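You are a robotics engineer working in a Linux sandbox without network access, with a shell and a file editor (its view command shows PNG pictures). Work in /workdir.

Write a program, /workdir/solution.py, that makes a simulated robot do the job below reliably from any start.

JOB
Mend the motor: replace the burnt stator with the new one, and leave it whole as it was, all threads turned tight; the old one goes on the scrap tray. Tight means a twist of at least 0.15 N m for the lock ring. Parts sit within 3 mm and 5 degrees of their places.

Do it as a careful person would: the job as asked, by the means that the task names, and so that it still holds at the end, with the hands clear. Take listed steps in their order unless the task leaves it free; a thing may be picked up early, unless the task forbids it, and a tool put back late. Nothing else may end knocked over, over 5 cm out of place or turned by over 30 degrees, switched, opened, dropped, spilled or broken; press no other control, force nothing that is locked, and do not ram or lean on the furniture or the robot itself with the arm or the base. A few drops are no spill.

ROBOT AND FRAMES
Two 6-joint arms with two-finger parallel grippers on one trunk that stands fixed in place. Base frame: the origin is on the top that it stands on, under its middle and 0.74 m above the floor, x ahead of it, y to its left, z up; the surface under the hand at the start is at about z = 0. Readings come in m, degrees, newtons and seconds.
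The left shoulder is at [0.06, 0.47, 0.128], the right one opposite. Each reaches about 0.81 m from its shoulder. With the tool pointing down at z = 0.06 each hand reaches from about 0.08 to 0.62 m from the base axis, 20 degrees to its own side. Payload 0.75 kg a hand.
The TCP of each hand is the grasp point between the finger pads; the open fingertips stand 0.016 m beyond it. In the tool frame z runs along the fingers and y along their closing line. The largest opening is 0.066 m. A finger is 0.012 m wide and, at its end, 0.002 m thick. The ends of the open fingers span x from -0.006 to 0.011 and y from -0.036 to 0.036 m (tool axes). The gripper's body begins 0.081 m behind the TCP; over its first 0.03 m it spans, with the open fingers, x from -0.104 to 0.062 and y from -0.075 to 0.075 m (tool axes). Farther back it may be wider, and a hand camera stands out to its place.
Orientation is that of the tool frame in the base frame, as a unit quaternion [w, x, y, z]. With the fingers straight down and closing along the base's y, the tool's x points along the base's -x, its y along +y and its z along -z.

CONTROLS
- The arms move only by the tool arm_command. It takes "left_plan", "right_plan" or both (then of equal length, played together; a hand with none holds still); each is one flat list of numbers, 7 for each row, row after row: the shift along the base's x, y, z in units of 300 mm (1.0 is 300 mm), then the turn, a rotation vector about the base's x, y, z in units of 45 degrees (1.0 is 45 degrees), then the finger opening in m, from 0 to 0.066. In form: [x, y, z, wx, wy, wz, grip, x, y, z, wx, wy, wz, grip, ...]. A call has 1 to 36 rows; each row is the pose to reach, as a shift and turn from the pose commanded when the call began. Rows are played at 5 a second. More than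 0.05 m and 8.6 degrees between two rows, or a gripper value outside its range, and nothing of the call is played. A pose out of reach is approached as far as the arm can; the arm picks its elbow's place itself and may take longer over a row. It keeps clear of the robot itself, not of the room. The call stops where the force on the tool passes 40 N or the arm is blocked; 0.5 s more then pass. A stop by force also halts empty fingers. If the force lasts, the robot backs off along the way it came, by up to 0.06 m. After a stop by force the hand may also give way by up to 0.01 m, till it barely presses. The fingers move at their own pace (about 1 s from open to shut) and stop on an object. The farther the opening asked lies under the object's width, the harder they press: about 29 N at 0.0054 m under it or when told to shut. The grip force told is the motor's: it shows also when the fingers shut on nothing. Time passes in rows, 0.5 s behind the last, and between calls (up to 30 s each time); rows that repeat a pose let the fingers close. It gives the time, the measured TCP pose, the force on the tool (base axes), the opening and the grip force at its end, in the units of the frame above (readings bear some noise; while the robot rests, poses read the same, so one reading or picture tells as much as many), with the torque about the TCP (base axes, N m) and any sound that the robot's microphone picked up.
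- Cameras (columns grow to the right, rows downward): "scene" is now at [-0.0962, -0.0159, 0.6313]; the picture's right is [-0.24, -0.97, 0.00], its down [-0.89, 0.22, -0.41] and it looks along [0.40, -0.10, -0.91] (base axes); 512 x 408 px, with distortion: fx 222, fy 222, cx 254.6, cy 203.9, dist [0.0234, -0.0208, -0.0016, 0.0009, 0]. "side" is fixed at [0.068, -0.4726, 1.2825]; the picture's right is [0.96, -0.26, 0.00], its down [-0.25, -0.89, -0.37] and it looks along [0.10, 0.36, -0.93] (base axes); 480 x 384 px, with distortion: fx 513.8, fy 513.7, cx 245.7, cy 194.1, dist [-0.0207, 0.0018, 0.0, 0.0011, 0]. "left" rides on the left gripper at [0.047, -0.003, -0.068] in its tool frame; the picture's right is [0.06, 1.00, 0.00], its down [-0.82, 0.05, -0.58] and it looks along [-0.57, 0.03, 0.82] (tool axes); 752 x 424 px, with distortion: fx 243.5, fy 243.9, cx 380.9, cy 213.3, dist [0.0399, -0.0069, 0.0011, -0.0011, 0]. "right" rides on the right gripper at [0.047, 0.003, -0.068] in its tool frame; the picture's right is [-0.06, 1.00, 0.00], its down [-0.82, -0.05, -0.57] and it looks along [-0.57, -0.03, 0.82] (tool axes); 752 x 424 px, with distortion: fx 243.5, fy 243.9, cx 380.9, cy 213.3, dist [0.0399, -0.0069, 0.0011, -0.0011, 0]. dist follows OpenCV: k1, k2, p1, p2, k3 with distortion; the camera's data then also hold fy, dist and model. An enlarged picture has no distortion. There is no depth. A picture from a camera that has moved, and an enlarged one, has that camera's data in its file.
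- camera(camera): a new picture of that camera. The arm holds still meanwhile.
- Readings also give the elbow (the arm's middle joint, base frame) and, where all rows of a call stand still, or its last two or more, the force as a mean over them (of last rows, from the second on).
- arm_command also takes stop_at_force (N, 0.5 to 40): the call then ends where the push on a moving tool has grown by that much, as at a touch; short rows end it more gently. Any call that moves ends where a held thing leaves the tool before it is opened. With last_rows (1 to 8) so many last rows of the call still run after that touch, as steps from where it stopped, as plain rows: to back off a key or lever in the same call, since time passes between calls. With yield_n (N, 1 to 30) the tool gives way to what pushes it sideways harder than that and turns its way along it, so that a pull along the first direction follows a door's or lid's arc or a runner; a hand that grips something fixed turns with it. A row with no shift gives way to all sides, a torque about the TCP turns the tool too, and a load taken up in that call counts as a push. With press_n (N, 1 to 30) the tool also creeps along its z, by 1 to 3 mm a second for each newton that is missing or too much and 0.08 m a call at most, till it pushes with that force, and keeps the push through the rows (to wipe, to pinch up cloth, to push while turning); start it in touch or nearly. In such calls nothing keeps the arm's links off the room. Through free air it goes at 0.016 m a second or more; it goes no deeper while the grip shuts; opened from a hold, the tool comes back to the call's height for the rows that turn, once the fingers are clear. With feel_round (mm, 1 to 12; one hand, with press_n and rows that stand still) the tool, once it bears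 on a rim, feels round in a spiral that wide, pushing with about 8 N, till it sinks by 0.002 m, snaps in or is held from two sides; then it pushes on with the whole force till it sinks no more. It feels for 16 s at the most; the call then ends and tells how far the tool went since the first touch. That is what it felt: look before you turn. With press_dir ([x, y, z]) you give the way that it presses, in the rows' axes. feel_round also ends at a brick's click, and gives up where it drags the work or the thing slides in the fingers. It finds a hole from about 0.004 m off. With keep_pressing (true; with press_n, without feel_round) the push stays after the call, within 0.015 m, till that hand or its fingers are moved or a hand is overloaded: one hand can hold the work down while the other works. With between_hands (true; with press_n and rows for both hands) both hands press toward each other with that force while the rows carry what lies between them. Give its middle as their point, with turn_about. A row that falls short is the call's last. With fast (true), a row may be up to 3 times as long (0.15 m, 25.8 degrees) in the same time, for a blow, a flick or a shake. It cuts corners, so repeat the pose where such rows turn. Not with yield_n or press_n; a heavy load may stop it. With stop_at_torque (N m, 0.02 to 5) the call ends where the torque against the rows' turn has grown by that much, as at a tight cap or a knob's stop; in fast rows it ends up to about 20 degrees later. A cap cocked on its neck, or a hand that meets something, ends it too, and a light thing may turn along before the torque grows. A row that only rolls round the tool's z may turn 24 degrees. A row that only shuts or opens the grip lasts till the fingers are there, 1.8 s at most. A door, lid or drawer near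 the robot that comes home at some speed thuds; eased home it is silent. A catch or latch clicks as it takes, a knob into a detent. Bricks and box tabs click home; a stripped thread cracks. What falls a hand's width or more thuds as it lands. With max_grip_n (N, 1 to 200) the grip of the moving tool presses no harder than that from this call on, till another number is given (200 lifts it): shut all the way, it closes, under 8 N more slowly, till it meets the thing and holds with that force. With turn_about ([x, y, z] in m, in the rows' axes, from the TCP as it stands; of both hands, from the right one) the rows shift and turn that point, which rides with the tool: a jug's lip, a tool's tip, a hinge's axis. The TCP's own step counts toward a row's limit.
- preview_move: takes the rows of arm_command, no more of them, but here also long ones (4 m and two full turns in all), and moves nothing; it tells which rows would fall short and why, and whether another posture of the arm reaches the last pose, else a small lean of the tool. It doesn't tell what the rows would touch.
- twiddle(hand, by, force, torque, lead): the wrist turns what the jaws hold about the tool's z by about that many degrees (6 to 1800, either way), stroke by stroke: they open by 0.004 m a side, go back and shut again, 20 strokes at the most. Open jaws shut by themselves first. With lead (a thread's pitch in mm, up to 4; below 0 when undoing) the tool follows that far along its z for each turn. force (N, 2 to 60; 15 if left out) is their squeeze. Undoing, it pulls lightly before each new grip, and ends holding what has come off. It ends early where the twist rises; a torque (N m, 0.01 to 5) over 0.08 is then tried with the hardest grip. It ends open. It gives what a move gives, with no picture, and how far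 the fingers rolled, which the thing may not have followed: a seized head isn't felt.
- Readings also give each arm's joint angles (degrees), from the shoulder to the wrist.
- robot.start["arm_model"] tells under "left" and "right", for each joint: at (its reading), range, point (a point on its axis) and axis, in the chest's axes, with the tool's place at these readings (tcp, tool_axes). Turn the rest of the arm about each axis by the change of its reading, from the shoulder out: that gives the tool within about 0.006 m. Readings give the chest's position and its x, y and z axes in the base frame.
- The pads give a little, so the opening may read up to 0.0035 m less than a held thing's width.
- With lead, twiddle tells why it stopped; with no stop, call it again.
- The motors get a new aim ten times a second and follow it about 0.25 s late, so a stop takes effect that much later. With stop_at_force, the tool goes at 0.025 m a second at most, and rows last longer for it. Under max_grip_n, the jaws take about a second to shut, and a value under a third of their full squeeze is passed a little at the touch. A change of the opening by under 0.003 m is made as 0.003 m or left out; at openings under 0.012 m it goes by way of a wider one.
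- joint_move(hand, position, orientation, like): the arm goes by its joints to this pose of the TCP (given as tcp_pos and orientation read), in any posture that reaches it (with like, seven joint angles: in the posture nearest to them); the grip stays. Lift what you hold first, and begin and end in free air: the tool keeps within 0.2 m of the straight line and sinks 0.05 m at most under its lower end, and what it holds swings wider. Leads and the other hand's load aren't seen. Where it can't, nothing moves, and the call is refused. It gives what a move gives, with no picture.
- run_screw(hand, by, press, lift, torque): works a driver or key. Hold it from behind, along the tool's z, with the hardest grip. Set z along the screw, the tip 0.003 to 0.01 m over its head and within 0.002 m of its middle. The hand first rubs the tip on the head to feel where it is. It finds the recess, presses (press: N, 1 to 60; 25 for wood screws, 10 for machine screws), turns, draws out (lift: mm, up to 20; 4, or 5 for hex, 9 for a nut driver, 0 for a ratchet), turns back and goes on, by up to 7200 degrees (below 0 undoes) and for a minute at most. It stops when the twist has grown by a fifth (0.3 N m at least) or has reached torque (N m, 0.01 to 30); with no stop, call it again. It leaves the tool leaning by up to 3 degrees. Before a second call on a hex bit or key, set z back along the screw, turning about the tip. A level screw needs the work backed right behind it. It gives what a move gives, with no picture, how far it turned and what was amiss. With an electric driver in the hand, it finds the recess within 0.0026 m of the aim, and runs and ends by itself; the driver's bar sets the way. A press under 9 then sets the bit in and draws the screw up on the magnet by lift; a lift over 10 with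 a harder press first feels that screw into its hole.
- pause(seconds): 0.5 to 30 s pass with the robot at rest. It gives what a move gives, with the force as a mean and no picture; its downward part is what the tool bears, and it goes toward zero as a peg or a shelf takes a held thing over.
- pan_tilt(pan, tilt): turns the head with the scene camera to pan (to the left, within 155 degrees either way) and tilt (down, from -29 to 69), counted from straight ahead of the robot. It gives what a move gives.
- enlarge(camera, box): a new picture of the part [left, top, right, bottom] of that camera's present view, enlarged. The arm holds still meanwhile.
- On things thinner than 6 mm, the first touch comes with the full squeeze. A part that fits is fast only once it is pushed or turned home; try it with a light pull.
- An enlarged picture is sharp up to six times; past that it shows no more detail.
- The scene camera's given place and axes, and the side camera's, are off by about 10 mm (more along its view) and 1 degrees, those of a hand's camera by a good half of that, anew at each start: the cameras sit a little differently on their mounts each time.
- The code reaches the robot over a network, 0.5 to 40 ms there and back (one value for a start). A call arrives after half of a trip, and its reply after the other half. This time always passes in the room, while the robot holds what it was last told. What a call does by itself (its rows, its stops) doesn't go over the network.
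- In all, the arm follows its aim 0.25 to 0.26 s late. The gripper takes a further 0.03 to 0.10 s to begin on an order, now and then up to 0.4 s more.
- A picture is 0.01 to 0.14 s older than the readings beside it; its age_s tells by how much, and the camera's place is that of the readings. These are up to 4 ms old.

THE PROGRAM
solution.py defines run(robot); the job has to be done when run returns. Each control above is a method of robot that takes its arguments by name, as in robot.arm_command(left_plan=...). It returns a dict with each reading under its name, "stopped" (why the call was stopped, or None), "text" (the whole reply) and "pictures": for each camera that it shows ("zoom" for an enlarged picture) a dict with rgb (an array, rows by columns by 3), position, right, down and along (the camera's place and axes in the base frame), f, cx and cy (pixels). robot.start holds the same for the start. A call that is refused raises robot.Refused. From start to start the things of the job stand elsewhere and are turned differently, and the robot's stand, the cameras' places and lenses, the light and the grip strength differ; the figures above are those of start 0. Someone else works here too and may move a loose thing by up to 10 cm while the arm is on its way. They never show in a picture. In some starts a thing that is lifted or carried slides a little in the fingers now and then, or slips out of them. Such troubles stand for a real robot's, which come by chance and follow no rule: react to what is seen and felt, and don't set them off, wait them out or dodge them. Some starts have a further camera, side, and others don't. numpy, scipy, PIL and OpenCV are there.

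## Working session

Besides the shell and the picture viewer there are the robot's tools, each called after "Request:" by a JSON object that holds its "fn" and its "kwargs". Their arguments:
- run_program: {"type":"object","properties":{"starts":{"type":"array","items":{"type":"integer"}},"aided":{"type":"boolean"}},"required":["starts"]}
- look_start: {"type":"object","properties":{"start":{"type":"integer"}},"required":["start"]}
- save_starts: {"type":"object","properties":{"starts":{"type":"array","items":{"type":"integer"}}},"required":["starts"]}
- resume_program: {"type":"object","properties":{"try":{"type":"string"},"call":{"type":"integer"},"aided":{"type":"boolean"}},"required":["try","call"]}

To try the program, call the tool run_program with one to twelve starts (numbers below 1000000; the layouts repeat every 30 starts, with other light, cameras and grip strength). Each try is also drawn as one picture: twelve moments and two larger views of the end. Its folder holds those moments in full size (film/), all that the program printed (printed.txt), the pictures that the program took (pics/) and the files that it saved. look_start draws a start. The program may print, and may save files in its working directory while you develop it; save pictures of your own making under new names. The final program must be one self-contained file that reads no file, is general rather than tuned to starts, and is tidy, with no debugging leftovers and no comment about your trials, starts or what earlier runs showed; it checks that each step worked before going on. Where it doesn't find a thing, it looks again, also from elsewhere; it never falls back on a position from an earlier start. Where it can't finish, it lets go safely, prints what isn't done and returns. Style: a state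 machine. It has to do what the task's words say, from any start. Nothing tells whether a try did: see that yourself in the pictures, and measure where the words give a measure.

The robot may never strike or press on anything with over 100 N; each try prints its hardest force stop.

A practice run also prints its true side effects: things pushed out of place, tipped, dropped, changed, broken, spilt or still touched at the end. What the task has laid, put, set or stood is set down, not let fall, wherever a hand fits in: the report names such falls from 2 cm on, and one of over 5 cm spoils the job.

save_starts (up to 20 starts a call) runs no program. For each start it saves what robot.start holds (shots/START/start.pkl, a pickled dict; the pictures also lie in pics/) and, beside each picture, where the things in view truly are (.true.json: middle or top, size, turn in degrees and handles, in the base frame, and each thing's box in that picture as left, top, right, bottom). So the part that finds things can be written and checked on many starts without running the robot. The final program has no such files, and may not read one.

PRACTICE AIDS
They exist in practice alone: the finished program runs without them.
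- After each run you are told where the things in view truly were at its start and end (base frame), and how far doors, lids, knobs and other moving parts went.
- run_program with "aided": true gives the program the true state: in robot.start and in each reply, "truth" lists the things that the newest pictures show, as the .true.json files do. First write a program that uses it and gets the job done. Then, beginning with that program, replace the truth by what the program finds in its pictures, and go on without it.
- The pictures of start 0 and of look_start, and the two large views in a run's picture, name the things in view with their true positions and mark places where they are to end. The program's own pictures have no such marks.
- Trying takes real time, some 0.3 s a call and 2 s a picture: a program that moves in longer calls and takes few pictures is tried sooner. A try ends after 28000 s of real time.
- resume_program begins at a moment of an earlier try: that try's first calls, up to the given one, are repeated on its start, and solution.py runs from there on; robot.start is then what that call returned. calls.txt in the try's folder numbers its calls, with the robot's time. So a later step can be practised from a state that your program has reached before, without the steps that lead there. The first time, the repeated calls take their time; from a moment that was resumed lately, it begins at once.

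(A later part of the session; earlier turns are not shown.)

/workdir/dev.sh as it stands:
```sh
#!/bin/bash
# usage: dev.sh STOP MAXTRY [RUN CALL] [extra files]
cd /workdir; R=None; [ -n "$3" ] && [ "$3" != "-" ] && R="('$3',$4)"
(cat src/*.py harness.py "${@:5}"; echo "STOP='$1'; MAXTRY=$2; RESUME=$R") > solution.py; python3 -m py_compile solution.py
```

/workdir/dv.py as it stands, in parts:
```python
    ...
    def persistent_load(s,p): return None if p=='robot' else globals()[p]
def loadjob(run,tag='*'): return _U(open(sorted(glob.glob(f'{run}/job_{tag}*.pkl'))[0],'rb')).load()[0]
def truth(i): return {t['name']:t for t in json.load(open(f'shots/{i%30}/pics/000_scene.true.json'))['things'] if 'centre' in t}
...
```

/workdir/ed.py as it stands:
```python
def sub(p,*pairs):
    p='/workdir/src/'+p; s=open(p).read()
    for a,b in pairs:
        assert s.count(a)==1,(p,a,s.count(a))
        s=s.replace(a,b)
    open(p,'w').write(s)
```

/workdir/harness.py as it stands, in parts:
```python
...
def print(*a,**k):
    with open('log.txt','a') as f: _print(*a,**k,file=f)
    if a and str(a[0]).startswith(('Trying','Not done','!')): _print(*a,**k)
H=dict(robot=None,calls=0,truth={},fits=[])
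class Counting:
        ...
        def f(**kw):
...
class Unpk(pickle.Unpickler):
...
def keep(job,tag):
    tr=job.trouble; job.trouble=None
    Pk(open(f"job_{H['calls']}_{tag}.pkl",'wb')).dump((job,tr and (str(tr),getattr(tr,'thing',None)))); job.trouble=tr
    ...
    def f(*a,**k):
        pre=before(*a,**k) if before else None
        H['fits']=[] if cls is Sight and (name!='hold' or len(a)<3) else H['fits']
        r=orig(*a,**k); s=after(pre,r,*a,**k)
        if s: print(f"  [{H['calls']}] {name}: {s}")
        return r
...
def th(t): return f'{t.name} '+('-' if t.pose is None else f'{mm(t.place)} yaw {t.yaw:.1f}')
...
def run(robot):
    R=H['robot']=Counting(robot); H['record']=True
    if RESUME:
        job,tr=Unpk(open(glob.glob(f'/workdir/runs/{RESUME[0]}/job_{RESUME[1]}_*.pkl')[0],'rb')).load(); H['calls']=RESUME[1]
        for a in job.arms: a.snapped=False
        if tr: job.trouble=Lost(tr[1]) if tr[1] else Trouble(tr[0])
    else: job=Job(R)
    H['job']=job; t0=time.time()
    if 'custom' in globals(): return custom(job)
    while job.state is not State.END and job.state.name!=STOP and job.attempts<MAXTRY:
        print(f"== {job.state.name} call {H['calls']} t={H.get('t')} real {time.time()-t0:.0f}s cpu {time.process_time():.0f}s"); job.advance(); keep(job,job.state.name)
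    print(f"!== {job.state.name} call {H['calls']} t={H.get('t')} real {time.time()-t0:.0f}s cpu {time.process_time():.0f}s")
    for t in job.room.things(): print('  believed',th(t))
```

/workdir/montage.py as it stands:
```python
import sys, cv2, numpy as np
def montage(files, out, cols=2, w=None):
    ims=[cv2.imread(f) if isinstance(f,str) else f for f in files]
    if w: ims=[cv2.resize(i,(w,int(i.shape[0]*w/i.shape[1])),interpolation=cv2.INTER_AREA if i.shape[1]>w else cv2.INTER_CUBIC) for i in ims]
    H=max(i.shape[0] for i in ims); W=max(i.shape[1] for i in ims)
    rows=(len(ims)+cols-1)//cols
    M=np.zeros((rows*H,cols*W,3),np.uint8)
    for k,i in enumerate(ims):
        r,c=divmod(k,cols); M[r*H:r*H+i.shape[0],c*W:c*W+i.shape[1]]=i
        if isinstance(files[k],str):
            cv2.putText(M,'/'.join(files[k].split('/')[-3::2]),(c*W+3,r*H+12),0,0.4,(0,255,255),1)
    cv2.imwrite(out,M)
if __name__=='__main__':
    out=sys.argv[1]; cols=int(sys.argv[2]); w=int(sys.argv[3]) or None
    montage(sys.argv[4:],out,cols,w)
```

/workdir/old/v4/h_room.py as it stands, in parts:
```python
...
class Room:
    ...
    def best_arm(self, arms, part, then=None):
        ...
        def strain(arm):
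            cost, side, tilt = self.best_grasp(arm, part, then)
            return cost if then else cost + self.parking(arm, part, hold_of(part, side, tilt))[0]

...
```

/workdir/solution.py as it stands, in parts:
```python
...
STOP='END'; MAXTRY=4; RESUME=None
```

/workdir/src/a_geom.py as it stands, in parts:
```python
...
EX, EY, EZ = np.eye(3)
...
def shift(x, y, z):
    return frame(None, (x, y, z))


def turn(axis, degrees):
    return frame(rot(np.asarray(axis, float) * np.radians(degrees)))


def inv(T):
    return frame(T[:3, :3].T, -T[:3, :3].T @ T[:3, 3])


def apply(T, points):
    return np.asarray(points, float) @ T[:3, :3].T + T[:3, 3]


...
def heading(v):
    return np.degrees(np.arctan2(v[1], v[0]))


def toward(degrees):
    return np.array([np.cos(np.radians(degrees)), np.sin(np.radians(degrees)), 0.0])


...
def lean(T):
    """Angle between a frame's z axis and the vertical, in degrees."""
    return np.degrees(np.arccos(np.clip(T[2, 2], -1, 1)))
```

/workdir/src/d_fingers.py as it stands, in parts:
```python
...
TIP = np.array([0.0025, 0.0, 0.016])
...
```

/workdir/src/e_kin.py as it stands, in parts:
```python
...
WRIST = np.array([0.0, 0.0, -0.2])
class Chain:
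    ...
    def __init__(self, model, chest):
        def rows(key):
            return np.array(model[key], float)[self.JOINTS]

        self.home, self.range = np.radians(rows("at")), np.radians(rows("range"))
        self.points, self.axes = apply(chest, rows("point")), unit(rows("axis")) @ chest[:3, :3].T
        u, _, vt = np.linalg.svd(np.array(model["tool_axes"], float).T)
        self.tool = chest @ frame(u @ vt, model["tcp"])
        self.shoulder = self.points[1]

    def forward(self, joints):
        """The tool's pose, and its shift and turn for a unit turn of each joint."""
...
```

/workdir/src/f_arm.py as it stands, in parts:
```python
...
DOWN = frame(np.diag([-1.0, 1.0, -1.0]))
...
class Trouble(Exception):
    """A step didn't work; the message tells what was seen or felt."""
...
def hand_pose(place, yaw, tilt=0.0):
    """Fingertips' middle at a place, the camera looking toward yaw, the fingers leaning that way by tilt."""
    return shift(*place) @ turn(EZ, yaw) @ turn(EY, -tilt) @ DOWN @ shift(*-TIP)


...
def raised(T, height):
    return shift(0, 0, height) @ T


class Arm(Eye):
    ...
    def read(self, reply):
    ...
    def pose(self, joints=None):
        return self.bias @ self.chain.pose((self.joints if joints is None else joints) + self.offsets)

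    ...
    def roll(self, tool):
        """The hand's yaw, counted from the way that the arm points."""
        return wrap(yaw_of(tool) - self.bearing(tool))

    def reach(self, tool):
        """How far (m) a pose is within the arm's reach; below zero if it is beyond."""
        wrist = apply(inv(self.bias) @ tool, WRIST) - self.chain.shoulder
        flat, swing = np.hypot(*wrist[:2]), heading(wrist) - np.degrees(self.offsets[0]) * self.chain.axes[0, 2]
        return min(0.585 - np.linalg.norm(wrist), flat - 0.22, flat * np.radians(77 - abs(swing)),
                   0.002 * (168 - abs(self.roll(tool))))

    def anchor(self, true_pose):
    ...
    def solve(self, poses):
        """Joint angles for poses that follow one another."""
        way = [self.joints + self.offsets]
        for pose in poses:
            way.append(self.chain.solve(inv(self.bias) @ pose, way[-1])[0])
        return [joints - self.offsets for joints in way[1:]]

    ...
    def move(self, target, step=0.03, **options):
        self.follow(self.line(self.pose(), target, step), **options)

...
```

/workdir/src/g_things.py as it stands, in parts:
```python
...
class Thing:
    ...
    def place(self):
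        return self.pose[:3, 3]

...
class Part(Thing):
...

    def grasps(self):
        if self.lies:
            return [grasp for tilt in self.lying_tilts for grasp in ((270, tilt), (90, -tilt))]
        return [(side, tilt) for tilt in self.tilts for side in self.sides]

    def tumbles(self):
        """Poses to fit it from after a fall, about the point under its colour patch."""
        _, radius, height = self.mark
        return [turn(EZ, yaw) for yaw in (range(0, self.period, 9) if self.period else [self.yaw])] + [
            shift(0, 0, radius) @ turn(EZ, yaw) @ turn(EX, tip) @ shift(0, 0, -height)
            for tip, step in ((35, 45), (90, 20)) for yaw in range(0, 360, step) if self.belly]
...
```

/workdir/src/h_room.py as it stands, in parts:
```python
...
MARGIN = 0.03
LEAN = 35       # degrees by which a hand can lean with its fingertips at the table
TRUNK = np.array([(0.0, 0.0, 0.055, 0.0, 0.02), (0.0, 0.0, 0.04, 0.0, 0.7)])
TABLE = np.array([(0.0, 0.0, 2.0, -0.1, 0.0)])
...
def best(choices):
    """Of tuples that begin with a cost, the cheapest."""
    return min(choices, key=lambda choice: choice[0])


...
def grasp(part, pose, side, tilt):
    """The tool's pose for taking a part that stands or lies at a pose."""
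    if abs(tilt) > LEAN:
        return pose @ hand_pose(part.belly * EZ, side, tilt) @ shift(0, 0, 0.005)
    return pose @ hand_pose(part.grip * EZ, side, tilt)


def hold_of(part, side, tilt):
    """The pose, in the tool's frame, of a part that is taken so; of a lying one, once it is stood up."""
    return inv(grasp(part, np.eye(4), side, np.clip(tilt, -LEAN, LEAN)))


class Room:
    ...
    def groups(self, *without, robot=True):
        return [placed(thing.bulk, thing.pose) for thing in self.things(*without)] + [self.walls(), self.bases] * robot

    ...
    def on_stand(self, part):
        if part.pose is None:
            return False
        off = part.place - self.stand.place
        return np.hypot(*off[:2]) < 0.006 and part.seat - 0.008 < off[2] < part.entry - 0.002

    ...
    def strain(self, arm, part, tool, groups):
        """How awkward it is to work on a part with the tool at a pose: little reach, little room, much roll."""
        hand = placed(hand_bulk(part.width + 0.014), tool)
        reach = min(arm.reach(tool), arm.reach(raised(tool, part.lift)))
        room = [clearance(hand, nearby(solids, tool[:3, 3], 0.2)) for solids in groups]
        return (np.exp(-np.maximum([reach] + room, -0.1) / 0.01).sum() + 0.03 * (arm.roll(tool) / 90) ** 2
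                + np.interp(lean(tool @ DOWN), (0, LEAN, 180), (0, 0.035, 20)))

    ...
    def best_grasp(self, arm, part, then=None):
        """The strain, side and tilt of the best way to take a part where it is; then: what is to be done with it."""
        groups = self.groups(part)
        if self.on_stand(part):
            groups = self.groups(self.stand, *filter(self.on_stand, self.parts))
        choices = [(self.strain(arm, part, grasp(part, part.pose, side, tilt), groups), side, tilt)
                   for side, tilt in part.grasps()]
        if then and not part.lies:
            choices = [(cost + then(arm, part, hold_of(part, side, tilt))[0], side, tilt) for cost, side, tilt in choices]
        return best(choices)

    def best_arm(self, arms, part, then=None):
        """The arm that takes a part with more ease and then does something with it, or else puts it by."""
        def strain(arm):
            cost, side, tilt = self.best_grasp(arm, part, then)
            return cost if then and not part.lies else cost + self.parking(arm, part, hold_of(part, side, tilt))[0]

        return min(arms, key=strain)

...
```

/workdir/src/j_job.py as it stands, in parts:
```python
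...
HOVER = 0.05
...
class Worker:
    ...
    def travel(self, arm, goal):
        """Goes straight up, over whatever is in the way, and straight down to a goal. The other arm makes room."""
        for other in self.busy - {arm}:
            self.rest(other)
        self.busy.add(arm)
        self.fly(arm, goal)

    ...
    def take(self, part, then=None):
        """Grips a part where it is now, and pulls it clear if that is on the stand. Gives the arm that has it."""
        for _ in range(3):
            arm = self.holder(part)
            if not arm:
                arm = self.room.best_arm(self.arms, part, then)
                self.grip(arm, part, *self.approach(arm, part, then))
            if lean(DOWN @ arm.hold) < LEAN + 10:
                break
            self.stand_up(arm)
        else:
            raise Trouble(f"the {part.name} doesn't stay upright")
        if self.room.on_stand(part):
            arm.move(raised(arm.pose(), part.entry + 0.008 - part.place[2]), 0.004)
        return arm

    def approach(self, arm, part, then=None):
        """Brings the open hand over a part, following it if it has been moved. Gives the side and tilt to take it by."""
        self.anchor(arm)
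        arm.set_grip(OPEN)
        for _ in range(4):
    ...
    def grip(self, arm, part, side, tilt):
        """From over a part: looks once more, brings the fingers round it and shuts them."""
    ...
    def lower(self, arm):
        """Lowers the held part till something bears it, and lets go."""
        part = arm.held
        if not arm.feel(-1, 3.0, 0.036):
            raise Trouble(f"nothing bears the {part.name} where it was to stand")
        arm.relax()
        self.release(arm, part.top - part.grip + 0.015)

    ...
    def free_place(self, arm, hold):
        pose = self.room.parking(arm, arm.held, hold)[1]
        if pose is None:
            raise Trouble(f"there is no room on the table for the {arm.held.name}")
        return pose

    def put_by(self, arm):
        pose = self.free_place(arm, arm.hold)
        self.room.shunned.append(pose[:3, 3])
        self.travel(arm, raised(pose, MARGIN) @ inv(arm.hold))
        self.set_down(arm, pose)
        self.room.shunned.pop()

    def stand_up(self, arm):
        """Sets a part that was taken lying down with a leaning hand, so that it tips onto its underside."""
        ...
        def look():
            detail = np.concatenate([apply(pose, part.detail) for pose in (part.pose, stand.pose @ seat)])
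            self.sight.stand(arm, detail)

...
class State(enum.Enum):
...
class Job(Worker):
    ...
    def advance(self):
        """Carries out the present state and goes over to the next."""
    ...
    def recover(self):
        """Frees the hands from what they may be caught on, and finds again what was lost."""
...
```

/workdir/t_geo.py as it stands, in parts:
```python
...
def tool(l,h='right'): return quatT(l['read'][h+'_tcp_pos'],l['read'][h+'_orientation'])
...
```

Request:
{"fn": "run_program", "kwargs": {"starts": [9], "aided": true}}

```text
start 9: the program ran to its end; ended at 10 s after 300 calls; force stops 0; side effects: none; picture: runs/038_start9/film.png
truly, at the start (base frame, m): thrust stand middle [0.221, -0.063, 0.043], turned -103.0 degrees; new stator middle [0.255, 0.213, 0.012], turned -96.0 degrees; lock ring middle [0.221, -0.063, 0.08], turned -103.0 degrees; propeller rotor middle [0.221, -0.063, 0.087], turned -103.0 degrees; wire guard middle [0.221, -0.063, 0.085], turned -103.0 degrees; scrap tray top [0.25, -0.29, 0.004], turned -124.0 degrees; motor leaflet middle [0.484, -0.07, 0.133], turned -87.0 degrees; scrap tray middle [0.25, -0.29, 0.014], turned -124.0 degrees; spares tray middle [0.255, 0.213, 0.007], turned -96.0 degrees
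truly, at the end (base frame, m): thrust stand middle [0.221, -0.063, 0.043], turned -103.0 degrees; new stator middle [0.255, 0.213, 0.012], turned -96.0 degrees; lock ring middle [0.221, -0.063, 0.08], turned -103.0 degrees; propeller rotor middle [0.221, -0.063, 0.087], turned -103.0 degrees; wire guard middle [0.221, -0.063, 0.085], turned -103.0 degrees; scrap tray top [0.25, -0.29, 0.004], turned -124.0 degrees; motor leaflet middle [0.484, -0.07, 0.133], turned -87.0 degrees; scrap tray middle [0.25, -0.29, 0.014], turned -124.0 degrees; spares tray middle [0.255, 0.213, 0.007], turned -96.0 degrees
! right 0.01
! right 0.17
! left 0.01
! left 0.17
```

```bash
cd /workdir && python3 - <<'E'
import re,collections
rows=collections.OrderedDict(); why=collections.Counter()
for l in open('runs/038_start9/log.txt'):
    p=l.split(' ',4)
    if p[0] not in('left','right'): continue
    t=p[4]; m=re.findall(r'row (\d): ([^;)]*)',t); 
    k='.' if not m else ('B' if 'body' in t else 'J' if 'joint' in t else 'x')+''.join(a for a,b in m)
    why[re.sub(r'[\d.]+','#',t)[:260]]+=1
    rows.setdefault(tuple(p[:3]),[]).append(k.ljust(4))
print(' '*22+' '.join(f'{r:.2f}' for r in [.12+.04*i for i in range(10)]))
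for k,v in rows.items(): print(' '.join(k).ljust(22)+' '.join(v))
for k,v in why.most_common(6): print(v,k)
E
```

```text
                      0.12 0.16 0.20 0.24 0.28 0.32 0.36 0.40 0.44 0.48
right 0.01 -100       B1   B1   B1   B1   B1   B1   B1   B1   B1   B1  
right 0.01 -80        B1   B1   B1   B1   B1   B1   B1   B1   B1   B1  
right 0.01 -60        B2   .    .    .    .    .    .    .    .    .   
right 0.01 60         B2   .    .    .    .    .    .    .    .    .   
right 0.01 70         B2   .    .    .    .    .    .    .    .    .   
right 0.01 78         B2   B2   B2   B2   B2   B2   B2   B2   B2   B2  
right 0.01 84         B1   B1   B1   B1   B1   B1   B1   B1   B1   B1  
right 0.01 90         B1   B1   B1   B1   B1   B1   B1   B1   B1   B1  
right 0.01 100        B1   B1   B1   B1   B1   B1   B1   B1   B1   B1  
right 0.01 110        B1   B1   B1   B1   B1   B1   B1   B1   B1   B1  
right 0.01 125        B1   B1   B1   B1   B1   B1   B1   B1   B1   B1  
right 0.17 -100       B1   B1   B1   B1   B1   B1   B1   B1   B1   B1  
right 0.17 -80        B1   B1   B1   B1   B1   B1   B1   B1   B1   B1  
right 0.17 -60        .    .    .    .    .    .    .    .    .    .   
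right 0.17 60         .    .    .    .    .    .    .    .    .    .   
right 0.17 70         .    .    .    .    .    .    .    .    .    .   
right 0.17 78         B2   B2   B2   B2   .    B2   B2   B2   B2   B2  
right 0.17 84         B1   B1   B1   B1   B1   B1   B1   B1   B1   B1  
right 0.17 90         B1   B1   B1   B1   B1   B1   B1   B1   B1   B1  
right 0.17 100        B1   B1   B1   B1   B1   B1   B1   B1   B1   B1  
right 0.17 110        B1   B1   B1   B1   B1   B1   B1   B1   B1   B1  
right 0.17 125        B1   B1   B1   B1   B1   B1   B1   B1   B1   B1  
left 0.01 -80         B1   B1   B1   B1   B1   B1   B1   B1   B1   B1  
left 0.01 78          B1   B1   B1   B1   B1   B1   B1   B1   B1   B1  
left 0.01 90          B1   B1   B1   B1   B1   B1   B1   B1   B1   B1  
left 0.01 100         B1   B1   B1   B1   B1   B1   B1   B1   B1   B1  
left 0.17 -80         B1   B1   B1   B1   B1   B1   B1   B1   B1   B1  
left 0.17 78          B1   B1   B1   B1   B1   B1   B1   B1   B1   B1  
left 0.17 90          B1   B1   B1   B1   B1   B1   B1   B1   B1   B1  
left 0.17 100         B1   B1   B1   B1   B1   B1   B1   B1   B1   B1  
78 right hand would fall short: row #, # (row #: the arm would meet the robot's body; short by # m and # degrees; no clear posture reaches the last pose from here)

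58 every row is in reach

37 left hand would fall short: row #, # (row #: the arm would meet the robot's body; short by # m and # degrees; no clear posture reaches the last pose from here; it does with the tool turned by [#, #, #] degrees about the base axes)

33 right hand would fall short: row #, # (row #: the arm would meet the robot's body; short by # m and # degrees; no clear posture reaches the last pose from here; it does with the tool turned by [-#, #, #] degrees about the base axes)

28 right hand would fall short: row #, # (row #: the arm would meet the robot's body; short by # m and # degrees; no clear posture reaches the last pose from here; it does with the tool turned by [#, #, #] degrees about the base axes)

22 left hand would fall short: row #, # (row #: the arm would meet the robot's body; short by # m and # degrees; no clear posture reaches the last pose from here)
```

```bash
cd /workdir && cat > e1.py <<'E'
from ed import sub
sub('g_things.py',
('''    def grasps(self):
        if self.lies:
            return [grasp for tilt in self.lying_tilts for grasp in ((270, tilt), (90, -tilt))]
        return [(side, tilt) for tilt in self.tilts for side in self.sides]
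''','''    def grasps(self):
        """The sides and tilts that are fit to work with."""
        return [(side, tilt) for tilt in self.tilts for side in self.sides]

    def makeshifts(self):
        """The sides and tilts that serve only to fetch it from an awkward place, or to stand it up."""
        if self.lies:
            return [grasp for tilt in self.lying_tilts for grasp in ((270, tilt), (90, -tilt))]
        return [(side, tilt) for tilt in (28, -28, 35, -35) for side in range(0, 360, 30)]
'''))
sub('h_room.py',
('''LEAN = 35       # degrees by which a hand can lean with its fingertips at the table
''','''SLANT = 25      # degrees between hand and part from which a grasp is a makeshift
LEAN = 35       # degrees by which a hand can lean with its fingertips at the table
'''),
('''    return pose @ hand_pose(part.grip * EZ, side, tilt)
''','''    return pose @ hand_pose((part.grip + 0.003 * (abs(tilt) > SLANT)) * EZ, side, tilt)
'''),
('''        choices = [(self.strain(arm, part, grasp(part, part.pose, side, tilt), groups), side, tilt)
                   for side, tilt in part.grasps()]
        if then and not part.lies:
            choices = [(cost + then(arm, part, hold_of(part, side, tilt))[0], side, tilt) for cost, side, tilt in choices]
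        return best(choices)
''','''        later = {way: then(arm, part, hold_of(part, *way))[0] if then else 0.0 for way in part.grasps()}
        if not self.on_stand(part):
            later = dict.fromkeys(part.makeshifts(), 1 + min(later.values())) | ({} if part.lies else later)
        return best((self.strain(arm, part, grasp(part, part.pose, *way), groups) + cost, *way)
                    for way, cost in later.items())
'''),
('''            return cost if then and not part.lies else cost''','''            return cost if then else cost'''),
)
sub('j_job.py',
('''            if lean(DOWN @ arm.hold) < LEAN + 10:
                break
            self.stand_up(arm)
        else:
            raise Trouble(f"the {part.name} doesn't stay upright")
        if self.room.on_stand(part):
            arm.move(raised(arm.pose(), part.entry + 0.008 - part.place[2]), 0.004)
        return arm
''','''            if self.room.on_stand(part):
                arm.move(raised(arm.pose(), part.entry + 0.008 - part.place[2]), 0.004)
            slant = lean(DOWN @ arm.hold)
            if slant < SLANT:
                return arm
            (self.put_by if slant < LEAN + 10 else self.stand_up)(arm)
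        raise Trouble(f"the {part.name} can't be taken squarely")
'''))
E
python3 e1.py; python3 --version; ./dev.sh END 5 036_start9 223
```

```text
Python 3.13.15
```

Request:
{"fn": "resume_program", "kwargs": {"try": "036_start9", "call": 223, "aided": true}}

```text
start 9: the program ran to its end; ended at 547 s after 228 calls; force stops 2, the hardest at 52 N; side effects: none; picture: runs/039_start9/film.png
truly, at the start (base frame, m): thrust stand middle [0.221, -0.063, 0.043], turned -103.0 degrees; new stator middle [0.255, 0.213, 0.012], turned -96.0 degrees; lock ring middle [0.221, -0.063, 0.08], turned -103.0 degrees; propeller rotor middle [0.221, -0.063, 0.087], turned -103.0 degrees; wire guard middle [0.221, -0.063, 0.085], turned -103.0 degrees; scrap tray top [0.25, -0.29, 0.004], turned -124.0 degrees; motor leaflet middle [0.484, -0.07, 0.133], turned -87.0 degrees; scrap tray middle [0.25, -0.29, 0.014], turned -124.0 degrees; spares tray middle [0.255, 0.213, 0.007], turned -96.0 degrees
truly, at the end (base frame, m): thrust stand middle [0.219, -0.067, 0.043], turned -103.0 degrees; new stator middle [0.219, -0.067, 0.084], turned -102.0 degrees; lock ring middle [0.306, -0.2, 0.005], turned -87.0 degrees; propeller rotor middle [0.057, -0.232, 0.027], turned 18.0 degrees; wire guard middle [0.416, -0.488, 0.073], turned -138.0 degrees; burnt stator middle [0.219, -0.067, 0.069], turned -89.0 degrees; scrap tray top [0.258, -0.282, 0.004], turned -124.0 degrees; scrap tray middle [0.258, -0.282, 0.014], turned -124.0 degrees; motor leaflet middle [0.484, -0.07, 0.133], turned -87.0 degrees; spares tray middle [0.255, 0.213, 0.007], turned -96.0 degrees
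Trying to fit the new stator: the new stator sits 15.6 mm too high.
Trying to fit the new stator: the new stator sits 15.6 mm too high.
Trying to fit the new stator: the new stator sits 15.7 mm too high.
Trying to fit the new stator: the new stator sits 15.6 mm too high.
Trying to fit the new stator: the new stator sits 15.6 mm too high.
!== RECOVER call 451 t=546.9 real 314s cpu 14s
```

```bash
cd /workdir && sed -n '178,226p' runs/039_start9/calls.txt | cut -c1-170 | awk 'NR<8 || /stop/ || NR>44'; echo; sed -n '178,226p' runs/036_start9/calls.txt | cut -c1-170 | awk 'NR<8 || /stop/|| NR>44'; head -5 runs/036_start9/calls.txt | cut -c1-200
```

```text
178 270.5 s enlarge
179 271.9 s arm_command
180 273.0 s arm_command
181 275.6 s arm_command
182 277.1 s pause
183 278.2 s arm_command
184 279.6 s arm_command
222 318.8 s camera
223 318.8 s enlarge
224 320.8 s arm_command
225 326.4 s arm_command
226 330.2 s arm_command

178 270.5 s enlarge
179 271.9 s arm_command
180 273.0 s arm_command
181 275.9 s arm_command
182 277.4 s pause
183 278.9 s arm_command
184 280.3 s arm_command
222 319.6 s camera
223 319.6 s enlarge
1 5.0 s arm_command
2 7.6 s arm_command
3 7.6 s camera
4 7.7 s enlarge
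5 11.3 s arm_command
```

```bash
cd /workdir && ls runs/034_start3/*.pkl | xargs -n1 basename | tr '\n' ' '; cat > x_tip.py <<'E'
def retry(job,f):
    for _ in range(4):
        try: return f()
        except Trouble as t:
            print('Trying:',t); job.trouble=t
            try: job.recover()
            except Trouble as t: print('Trying to recover:',t)
def tip(job,part,lean_=42):
    room=job.room; arm=room.best_arm(job.arms,part)
    job.approach(arm,part)
    side,tilt=best((room.strain(arm,part,grasp(part,part.pose,s,t),room.groups(part)),s,t) for s in (part.sides if part is room.rotor else range(0,360,30)) for t in (35,-35))[1:]
    job.travel(arm,raised(grasp(part,part.pose,side,tilt),HOVER)); job.grip(arm,part,side,tilt)
    hold=hold_of(part,90,-tilt); pose=job.free_place(arm,hold)
    goal=raised(pose,0.03-0.02*(part is room.rotor))@inv(hold)@shift(*TIP)@turn(EY,np.sign(tilt)*(lean_-35))@shift(*-TIP)
    job.travel(arm,goal); print('!tipping',part.name,lean(part.pose))
    job.lower(arm); part.pose=pose
    job.head.look(); print('!truth',{k:v for k,v in H['truth'].items() if part.name.split()[-1] in k})
def custom(job):
    room=job.room
    for part in TIPS(room):
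        print('== tip',part.name); tip(job,part)
        print('== take',part.name,H['calls']); retry(job,lambda: job.put_by(job.take(part)))
        print('!done',part.name,H['calls'],th(part))
    keep(job,'TIPPED')
    while job.state is not State.END and job.state.name!=STOP and job.attempts<MAXTRY:
        print(f"== {job.state.name} call {H['calls']}"); job.advance()
TIPS=lambda r:(r.ring,r.rotor,r.new)
E
n=$(ls runs/034_start3/job_*_FIT_STATOR.pkl | sed 's/.*job_//;s/_.*//'); echo $n; ./dev.sh END 4 034_start3 $n x_tip.py
```

```text
job_15_GUARD_OFF.pkl job_185_SCRAP_STATOR.pkl job_224_FIT_STATOR.pkl job_285_RING_ON.pkl job_326_TIGHTEN.pkl job_502_ROTOR_ON.pkl job_50_ROTOR_OFF.pkl job_567_GUARD_ON.pkl job_625_WITHDRAW.pkl job_627_END.pkl job_93_RING_OFF.pkl rec.pkl 224
```

Request:
{"fn": "resume_program", "kwargs": {"try": "034_start3", "call": 224, "aided": true}}

```text
start 3: the program crashed; ended at 383 s after 17 calls; force stops 0; side effects: km lock is still touched; picture: runs/040_start3/film.png
truly, at the start (base frame, m): thrust stand middle [0.198, 0.006, 0.043], turned -94.0 degrees; new stator middle [0.184, 0.227, 0.012], turned -78.0 degrees; propeller rotor middle [0.198, 0.006, 0.087], turned -94.0 degrees; wire guard middle [0.198, 0.006, 0.085], turned -94.0 degrees; scrap tray top [0.219, -0.198, 0.004], turned -89.0 degrees; motor leaflet middle [0.458, 0.126, 0.133], turned -89.0 degrees; scrap tray middle [0.219, -0.198, 0.014], turned -89.0 degrees; spares tray middle [0.184, 0.227, 0.007], turned -78.0 degrees
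truly, at the end (base frame, m): thrust stand middle [0.197, 0.006, 0.043], turned -94.0 degrees; new stator middle [0.184, 0.227, 0.012], turned -78.0 degrees; lock ring middle [0.309, 0.445, 0.272], turned -18.0 degrees; propeller rotor middle [0.369, 0.539, 0.027], turned -78.0 degrees; wire guard middle [0.415, -0.369, 0.073], turned 151.0 degrees; burnt stator middle [0.226, -0.199, 0.012], turned -150.0 degrees; scrap tray top [0.219, -0.198, 0.004], turned -89.0 degrees; spares tray middle [0.184, 0.227, 0.007], turned -78.0 degrees; motor leaflet middle [0.458, 0.126, 0.133], turned -89.0 degrees; scrap tray middle [0.219, -0.198, 0.014], turned -89.0 degrees
Traceback (most recent call last):
  File "solution.py", line 2007, in run
    if 'custom' in globals(): return custom(job)
                                     ~~~~~~^^^^^
  File "solution.py", line 2032, in custom
    print('== tip',part.name); tip(job,part)
                               ~~~^^^^^^^^^^
  File "solution.py", line 2026, in tip
    job.travel(arm,goal); print('!tipping',part.name,lean(part.pose))
    ~~~~~~~~~~^^^^^^^^^^
  File "solution.py", line 1445, in travel
    self.fly(arm, goal)
    ~~~~~~~~^^^^^^^^^^^
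  File "solution.py", line 1951, in f
    r=orig(*a,**k); s=after(pre,r,*a,**k)
  File "solution.py", line 1451, in fly
    arm.follow([pose for a, b in zip(leg, leg[1:]) for pose in arm.line(a, b, 0.025)])
    ~~~~~~~~~~^^^^^^^^^^^^^^^^^^^^^^^^^^^^^^^^^^^^^^^^^^^^^^^^^^^^^^^^^^^^^^^^^^^^^^^^
  File "solution.py", line 673, in follow
    if self.play(rows, onward, **options):
       ~~~~~~~~~^^^^^^^^^^^^^^^^^^^^^^^^^
  File "solution.py", line 1979, in play
    r=_play(a,*x,**k)
  File "solution.py", line 665, in play
    raise Trouble(f"the {self.name} arm was stopped: {stop}")
<run_path>.Trouble: the left arm was stopped: left hand out of reach, approached as far as the arm can
```

```bash
cd /workdir && cut -c1-260 runs/040_start3/log.txt | tail -12
```

```text
== tip lock ring
  [227] fly: miss [-4.  -6.5  1.2] r tip=[ 374.1 -463.4  248.8] roll=-1 lean=[-0.2 -0.1] F=[-7.2 -1.6 -4.9] w=0.0449
  [229] fly: miss [0.2 1.  0.5] l tip=[300.7 444.3  51.5] roll=24 lean=[ 0.  -0.3] F=[ 1.5 -0.3  2.7] w=0.066
  [231] search: left True 1.00/6 lock ring [300.9 445.2   0.1] yaw 63.2 moved [-0.  -0.1  0.1]
  [233] fly: miss [ 2.3  1.3 -3.2] l tip=[298.6 443.9  58.3] roll=6 lean=[ 0.1 34.6] F=[0.8 0.4 1.3] w=0.066
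  [237] locate: True 0.99/1 lock ring [301.  444.8   1. ] yaw 63.2 moved [ 0.1 -0.4  0.8]
  [239] grip: tilt -35 hold [-0.7  0.9  2. ] l tip=[301.6 443.9   5.1] roll=6 lean=[-0.3 34.9] F=[4.3 1.2 3.4] w=0.0225 part=[301.  444.8   1. ] lean 0.0 yaw 63.2
      [241] left hand out of reach, approached as far as the arm can: row 1 (row 1: joint 5 at its end (1 is at the shoulder); short by 0.01 m and 3.0 degrees) None
```

```bash
cd /workdir && cat > t_x.py <<'E'
from dv import *
job=loadjob('runs/034_start3','224'); a=job.left; c=a.chain
print(c.points,c.axes,np.degrees(c.home),apply(c.tool,WRIST),c.tool)
a.offsets*=0; a.bias=np.eye(4)
for z in (0.01,.1,.2,.3):
  for r in (.22,.3,.4,.5):
    o=[]
    for tilt in (-35,0,35):
        T=hand_pose(c.shoulder*(1,1,0)+r*EX+z*EZ,0,tilt); j,m=c.solve(T,c.home)
        w=apply(T,WRIST)-c.shoulder; d=np.linalg.norm(w)
        o.append(f'{np.degrees(j[[1,2,4]]).round()} {m*1000:.0f} reach {a.reach(T)*1000:.0f}'.ljust(38))
    print(z,r,*o)
E
python3 t_x.py
```

```text
[[0.0597 0.4701 0.0799]
 [0.0597 0.4701 0.1279]
 [0.1199 0.3988 0.4192]
 [0.245  0.2508 0.4686]
 [0.3075 0.1767 0.4932]
 [0.306  0.1784 0.3885]] [[ 0.      0.     -1.    ]
 [ 0.7639  0.6453  0.    ]
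 [ 0.7639  0.6453  0.    ]
 [-0.6254  0.7402 -0.2468]
 [ 0.7641  0.6451 -0.0008]
 [ 0.0149 -0.0163  0.9998]] [ 49.83   6.54  69.17   0.05 105.56  49.53] [0.3075 0.1768 0.4935] [[-0.9999  0.0045 -0.0141  0.3046]
 [ 0.0043  0.9999  0.0163  0.18  ]
 [ 0.0142  0.0163 -0.9998  0.2935]
 [ 0.      0.      0.      1.    ]]
0.01 0.22 [ 15. 121.  79.] 0 reach 126           [-10. 144.  46.] 0 reach 3             [-29. 169.   5.] 0 reach -122         
0.01 0.3 [ 27. 101.  87.] 0 reach 155           [  3. 128.  49.] 0 reach 82            [-10. 155.   0.] 0 reach -42          
0.01 0.4 [ 44.  70. 102.] 0 reach 56            [ 19. 105.  56.] 0 reach 171           [  6. 135.   4.] 0 reach 58           
0.01 0.5 [ 70.   2. 126.] 33 reach -44          [36. 76. 68.] 0 reach 73               [ 20. 113.  13.] 0 reach 158          
0.1 0.22 [  5. 115.  96.] 0 reach 126           [-22. 134.  68.] 0 reach 3             [-49. 157.  37.] 0 reach -122         
0.1 0.3 [ 18.  95. 102.] 0 reach 134           [ -6. 119.  67.] 0 reach 82            [-27. 146.  26.] 0 reach -42          
0.1 0.4 [ 38.  63. 115.] 0 reach 39            [11. 97. 72.] 0 reach 141              [ -7. 128.  24.] 0 reach 58           
0.1 0.5 [ 57.  28. 118.] 64 reach -58          [31. 67. 83.] 0 reach 48               [ 10. 107.  28.] 0 reach 158          
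0.2 0.22 [ -2. 102. 115.] 0 reach 126           [-26. 117.  89.] 0 reach 3             [-52. 139.  59.] 0 reach -122         
0.2 0.3 [ 13.  82. 119.] 0 reach 92            [-11. 104.  87.] 0 reach 82            [-34. 130.  49.] 0 reach -42          
0.2 0.4 [ 38.  43. 126.] 41 reach 4            [ 8. 82. 90.] 0 reach 90               [-14. 115.  44.] 0 reach 58           
0.2 0.5 [ 49.  25. 119.] 105 reach -88         [ 32.  45. 103.] 0 reach 6             [ 4. 94. 47.] 0 reach 131             
0.3 0.22 [ -2.  83. 126.] 40 reach 95           [-23.  96. 107.] 0 reach 3             [-48. 117.  76.] 0 reach -122         
0.3 0.3 [ 16.  58. 126.] 73 reach 35           [ -9.  83. 106.] 0 reach 82            [-33. 110.  68.] 0 reach -42          
0.3 0.4 [ 31.  32. 126.] 154 reach -45         [ 12.  57. 111.] 0 reach 26            [-15.  96.  64.] 0 reach 58           
0.3 0.5 [ 51.   2. 126.] 127 reach -131        [ 34.  25. 116.] 28 reach -50          [ 5. 75. 66.] 0 reach 69              
```

```bash
cd /workdir && python3 - <<'E'
from ed import sub
sub('f_arm.py',('''        return min(0.585 - np.linalg.norm(wrist), flat - 0.22, flat * np.radians(77 - abs(swing)),
                   0.002 * (168 - abs(self.roll(tool))))
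''','''        span = np.linalg.norm(wrist)
        pitch = np.arctan2(wrist[2], flat) - np.arccos(min(span / self.chain.length, 1))
        bend = np.degrees(np.arccos(tool[:3, 2] @ (np.cos(pitch) * toward(heading(wrist)) + np.sin(pitch) * EZ)))
        return min(self.chain.length - 0.021 - span, flat - 0.22, flat * np.radians(77 - abs(swing)),
                   0.004 * (122 - bend), 0.002 * (168 - abs(self.roll(tool))))
'''))
sub('e_kin.py',('''        self.shoulder = self.points[1]
''','''        self.shoulder = self.points[1]
        self.length = np.linalg.norm(np.diff(self.points[[1, 2, 4]], axis=0), axis=1).sum()
'''))
s=open('harness.py').read()
s=s.replace("for a in job.arms: a.snapped=False","for a in job.arms: a.snapped=False; a.chain.length=.606")
open('harness.py','w').write(s)
s=open('dv.py').read()
s=s.replace("def loadjob(","Chain.length=.606\ndef loadjob(")
open('dv.py','w').write(s)
s=open('x_tip.py').read()
s=s.replace("for t in (35,-35))","for t in (35,-35) if abs(arm.roll(grasp(part,part.pose,s,t)))>30)").replace("hold=hold_of(part,90,-tilt); pose=job.free_place(arm,hold)","hold=hold_of(part,90,-tilt); pose=job.free_place(arm,hold); print('!park',pose[:3,3],arm.roll(pose@inv(hold)))")
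open('x_tip.py','w').write(s)
E
python3 t_x.py | tail -9; ./dev.sh END 4 034_start3 224 x_tip.py
```

```text
0.1 0.5 [ 57.  28. 118.] 64 reach -65          [31. 67. 83.] 0 reach 48               [ 10. 107.  28.] 0 reach 158          
0.2 0.22 [ -2. 102. 115.] 0 reach 27            [-26. 117.  89.] 0 reach 3             [-52. 139.  59.] 0 reach -122         
0.2 0.3 [ 13.  82. 119.] 0 reach 10            [-11. 104.  87.] 0 reach 82            [-34. 130.  49.] 0 reach -42          
0.2 0.4 [ 38.  43. 126.] 41 reach -47          [ 8. 82. 90.] 0 reach 90               [-14. 115.  44.] 0 reach 58           
0.2 0.5 [ 49.  25. 119.] 105 reach -98         [ 32.  45. 103.] 0 reach 6             [ 4. 94. 47.] 0 reach 131             
0.3 0.22 [ -2.  83. 126.] 40 reach -49          [-23.  96. 107.] 0 reach 3             [-48. 117.  76.] 0 reach -122         
0.3 0.3 [ 16.  58. 126.] 73 reach -69          [ -9.  83. 106.] 0 reach 63            [-33. 110.  68.] 0 reach -42          
0.3 0.4 [ 31.  32. 126.] 154 reach -146        [ 12.  57. 111.] 0 reach 26            [-15.  96.  64.] 0 reach 58           
0.3 0.5 [ 51.   2. 126.] 127 reach -131        [ 34.  25. 116.] 28 reach -50          [ 5. 75. 66.] 0 reach 69              
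```

Request:
{"fn": "resume_program", "kwargs": {"try": "034_start3", "call": 224, "aided": true}}

```text
start 3: the program crashed; ended at 504 s after 121 calls; force stops 0; side effects: none; picture: runs/041_start3/film.png
truly, at the start (base frame, m): thrust stand middle [0.198, 0.006, 0.043], turned -94.0 degrees; new stator middle [0.184, 0.227, 0.012], turned -78.0 degrees; propeller rotor middle [0.198, 0.006, 0.087], turned -94.0 degrees; wire guard middle [0.198, 0.006, 0.085], turned -94.0 degrees; scrap tray top [0.219, -0.198, 0.004], turned -89.0 degrees; motor leaflet middle [0.458, 0.126, 0.133], turned -89.0 degrees; scrap tray middle [0.219, -0.198, 0.014], turned -89.0 degrees; spares tray middle [0.184, 0.227, 0.007], turned -78.0 degrees
truly, at the end (base frame, m): 
!park [0.4782 0.6061 0.    ] 74.02738707251967
!tipping lock ring 77.84367884971492
!truth {'lock ring': {'name': 'lock ring', 'centre': [0.48, 0.613, 0.012], 'size': [0.024, 0.024, 0.009], 'yaw': 19.0, 'tilt': 90, 'foot_top_z': [-0.001, 0.025]}}
!done lock ring 338 lock ring [458.7 601.    0.8] yaw 33.9
Traceback (most recent call last):
  File "solution.py", line 2011, in run
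    if 'custom' in globals(): return custom(job)
                                     ~~~~~~^^^^^
  File "solution.py", line 2036, in custom
    print('== tip',part.name); tip(job,part)
                               ~~~^^^^^^^^^^
  File "solution.py", line 2027, in tip
    job.travel(arm,raised(grasp(part,part.pose,side,tilt),HOVER)); job.grip(arm,part,side,tilt)
    ~~~~~~~~~~^^^^^^^^^^^^^^^^^^^^^^^^^^^^^^^^^^^^^^^^^^^^^^^^^^^
  File "solution.py", line 1449, in travel
    self.fly(arm, goal)
    ~~~~~~~~^^^^^^^^^^^
  File "solution.py", line 1955, in f
    r=orig(*a,**k); s=after(pre,r,*a,**k)
  File "solution.py", line 1455, in fly
    arm.follow([pose for a, b in zip(leg, leg[1:]) for pose in arm.line(a, b, 0.025)])
    ~~~~~~~~~~^^^^^^^^^^^^^^^^^^^^^^^^^^^^^^^^^^^^^^^^^^^^^^^^^^^^^^^^^^^^^^^^^^^^^^^^
  File "solution.py", line 677, in follow
    if self.play(rows, onward, **options):
       ~~~~~~~~~^^^^^^^^^^^^^^^^^^^^^^^^^
  File "solution.py", line 1983, in play
    r=_play(a,*x,**k)
  File "solution.py", line 669, in play
    raise Trouble(f"the {self.name} arm was stopped: {stop}")
<run_path>.Trouble: the left arm was stopped: left hand out of reach, approached as far as the arm can
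```

```bash
cd /workdir && cut -c1-210 runs/041_start3/log.txt | sed -n '5,$p'
```

```text
  [234] fly: miss [-0.6 -1.1 -0.2] l tip=[301.3 446.2  55.2] roll=146 lean=[ -0.3 -34.9] F=[ 1.7 -1.1  2.3] w=0.066
  [238] locate: True 0.98/1 lock ring [300.6 445.2   2.6] yaw 63.3 moved [-0.2  0.1  2.6]
  [245] grip: tilt 35 hold [2.3 0.3 2.7] l tip=[300.6 445.6   8.1] roll=146 lean=[ -0.1 -34.7] F=[ 2.4 -1.4  0.3] w=0.0224 part=[300.6 445.2   2.6] lean 0.0 yaw 63.3
!park [0.4782 0.6061 0.    ] 74.02738707251967
  [248] fly: miss [3.4 3.6 3. ] l tip=[474.8 602.5  32. ] roll=72 lean=[ 1.8 43.1] F=[-4.6 -4.5  0.6] w=0.0224 part=[476.3 597.3  31.2] lean 77.8 yaw 25.8
!tipping lock ring 77.84367884971492
  [258] feel: True 29.0:2 27.3:2 25.9:3 24.5:2 22.7:3 20.9:2 18.3:1 16.3:2 13.6:1 12.8:4
  [261] release: l tip=[474.1 601.7  13.6] roll=72 lean=[ 2.3 43.7] F=[-5.4 -6.   2.4] w=0.0224 part=[475.5 596.5  12.9] lean 78.4 yaw 25.0
!truth {'lock ring': {'name': 'lock ring', 'centre': [0.48, 0.613, 0.012], 'size': [0.024, 0.024, 0.009], 'yaw': 19.0, 'tilt': 90, 'foot_top_z': [-0.001, 0.025]}}
== take lock ring 262
  [265] fly: miss [-0.   1.7  0.8] l tip=[478.2 604.4  51.2] roll=73 lean=[0.5 0.1] F=[ 6.8  3.2 -1.2] w=0.066
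  [267] search: left True 0.98/90 lock ring [483.5 611.2  14.7] yaw 18.6 moved [ 5.4  5.1 14.7]
  [269] fly: miss [-0.6 -0.8 -3.3] l tip=[485.4 608.3  63. ] roll=93 lean=[-0.3 -6.1] F=[-8.2 -0.8 -1.2] w=0.066
  [271] locate: True 0.98/1 lock ring [483.4 611.5  14.7] yaw 18.5 moved [-0.1  0.3 -0.1]
  [275] locate: True 0.97/1 lock ring [483.7 611.6  14. ] yaw 18.3 moved [ 0.3  0.1 -0.6]
  [283] grip: tilt -85 hold [-3.5 -0.3 -3.9] l tip=[485.  606.6   9.8] roll=93 lean=[ 0.1 -5.1] F=[6.8 1.6 0. ] w=0.0224 part=[483.7 611.6  14. ] lean 90.5 yaw 18.3
  [285] fly: miss [-1.5 -0.7 -4.2] l tip=[479.7 606.8  39.2] roll=76 lean=[ 0.2 35.3] F=[-7.2 -3.8  0.3] w=0.0224 part=[477.7 613.2  39.1] lean 50.1 yaw 19.8
  [300] feel: True 37.8:3 36.2:2 33.1:4 31.0:2 28.9:2 26.3:2 25.3:3 22.8:2 21.3:2 19.6:2 16.8:2 13.7:2 11.7:2 10.6:3 10.5:6
  [303] release: l tip=[479.2 605.9  10.7] roll=75 lean=[ 0.1 35.8] F=[ 4.   2.6 -0.9] w=0.0224 part=[477.2 612.3  10.5] lean 49.6 yaw 19.7
  [306] fly: miss [-1.6  0.5 -1.4] l tip=[479.8 605.6  53.4] roll=73 lean=[0.3 0.1] F=[ 7.7  3.3 -0.6] w=0.066
  [308] search: left True 0.94/6 lock ring [476.9 619.7   0.8] yaw 17.6 moved [-1.3 13.6  0.8]
  [312] locate: True 0.92/1 lock ring [477.4 620.    0.9] yaw 17.6 moved [0.6 0.3 0. ]
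  [320] grip: tilt 0 hold [-0.2  0.4  1. ] l tip=[477.8 619.9   3.8] roll=73 lean=[ 0.1 -0.3] F=[ 0.1 -1.2  0.2] w=0.0226 part=[477.4 620.    0.9] lean 0.0 yaw 17.6
  [322] fly: miss [-1.9 -1.  -1.5] l tip=[461.4 600.9  34.5] roll=90 lean=[-0.2 -1.2] F=[ 7.2  2.6 -1.4] w=0.0226 part=[461.  601.   31.5] lean 0.9 yaw 32.6
  [324] hold: 0.92 [-0.  -0.3 -0.2] [-0.2 -0.4  0. ] l tip=[461.4 600.9  34.5] roll=90 lean=[-0.2 -1.2] F=[ 7.2  2.6 -1.4] w=0.0226 part=[461.3 601.   31.7] lean 1.3 yaw 32.6
  [333] feel: True 12.3:2 10.2:3 8.1:2 7.0:2 4.9:2 2.5:2 0.7:4 0.6:8
  [336] release: l tip=[458.7 601.2   3.6] roll=90 lean=[-0.4  0.2] F=[-0.9 -0.8 -1.3] w=0.0226 part=[458.5 601.3   0.9] lean 0.3 yaw 33.9
  [338] locate: True 0.91/1 lock ring [458.7 601.    0.8] yaw 33.9 moved [ 0.2 -0.3 -0. ]
!done lock ring 338 lock ring [458.7 601.    0.8] yaw 33.9
== tip rotor
  [341] fly: miss [-3.2 -1.3 -7.7] l tip=[376.5 538.2 101.1] roll=-2 lean=[-2.5  1.9] F=[6.1 1.  0.5] w=0.0657
  [343] search: left True 0.94/6 rotor [372.1 534.9   2.7] yaw 101.1 moved [-1.3 -2.   3.8]
      [345] left hand out of reach, approached as far as the arm can: row 19 (row 19: joint 6 at its end (1 is at the shoulder); short by 0.001 m and 5.0 degrees) None
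```

```bash
cd /workdir && python3 - <<'E'
from ed import sub
sub('f_arm.py',('0.002 * (168 - abs(self.roll(tool))))','0.002 * (168 - abs(self.roll(tool)) - lean(tool @ DOWN)))'))
s=open('x_tip.py').read()
s=s.replace(" if abs(arm.roll(grasp(part,part.pose,s,t)))>30)"," if part is room.rotor or 30<abs(arm.roll(grasp(part,part.pose,s,t)))<120)").replace("(r.ring,r.rotor,r.new)","(r.rotor,r.new)")
open('x_tip.py','w').write(s)
E
./dev.sh RING_ON 4 034_start3 224 x_tip.py
```

```text
(no output)
```

Request:
{"fn": "resume_program", "kwargs": {"try": "034_start3", "call": 224, "aided": true}}

```text
start 3: the program ran to its end; ended at 1016 s after 507 calls; force stops 0; side effects: none; picture: runs/042_start3/film.png
truly, at the start (base frame, m): thrust stand middle [0.198, 0.006, 0.043], turned -94.0 degrees; new stator middle [0.184, 0.227, 0.012], turned -78.0 degrees; propeller rotor middle [0.198, 0.006, 0.087], turned -94.0 degrees; wire guard middle [0.198, 0.006, 0.085], turned -94.0 degrees; scrap tray top [0.219, -0.198, 0.004], turned -89.0 degrees; motor leaflet middle [0.458, 0.126, 0.133], turned -89.0 degrees; scrap tray middle [0.219, -0.198, 0.014], turned -89.0 degrees; spares tray middle [0.184, 0.227, 0.007], turned -78.0 degrees
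truly, at the end (base frame, m): thrust stand middle [0.197, 0.006, 0.043], turned -94.0 degrees; new stator middle [0.197, 0.006, 0.069], turned 117.0 degrees; lock ring middle [0.297, 0.448, 0.005], turned -21.0 degrees; propeller rotor middle [0.473, 0.568, 0.018], turned -80.0 degrees; wire guard middle [0.415, -0.369, 0.073], turned 151.0 degrees; burnt stator middle [0.226, -0.199, 0.012], turned -150.0 degrees; scrap tray top [0.219, -0.198, 0.004], turned -89.0 degrees; scrap tray middle [0.219, -0.198, 0.014], turned -89.0 degrees; spares tray middle [0.184, 0.227, 0.007], turned -78.0 degrees; motor leaflet middle [0.458, 0.126, 0.133], turned -89.0 degrees
!park [0.4705 0.5574 0.    ] 0.0
!tipping rotor 77.5249448180657
!truth {'propeller rotor': {'name': 'propeller rotor', 'centre': [0.473, 0.568, 0.018], 'size': [0.178, 0.038, 0.053], 'yaw': -80.0, 'tilt': 111, 'foot_top_z': [-0.019, 0.055]}}
Trying: the rotor isn't seen where it was expected
Trying to recover: the rotor isn't seen anywhere
Trying: the rotor isn't seen where it was expected
Trying to recover: the rotor isn't seen anywhere
Trying: the rotor isn't seen where it was expected
Trying to recover: the rotor isn't seen anywhere
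Trying: the rotor isn't seen where it was expected
Trying to recover: the rotor isn't seen anywhere
!done rotor 568 rotor [470.5 557.4   0. ] yaw -78.0
!park [0.326  0.5566 0.    ] 65.7823991807926
!tipping new stator 78.37766417587741
!truth {'new stator': {'name': 'new stator', 'centre': [0.322, 0.558, 0.015], 'size': [0.031, 0.031, 0.015], 'yaw': -161.0, 'tilt': 90, 'foot_top_z': [-0.005, 0.036]}, 'burnt stator': {'name': 'burnt stator', 'centre': [0.226, -0.199, 0.012], 'size': [0.031, 0.031, 0.015], 'yaw': -150.0, 'tilt': 0, 'foot_top_z': [0.004, 0.019]}}
Trying: the new stator isn't seen where it was expected
!done new stator 679 new stator [349.2 547.    2. ] yaw -133.5
```

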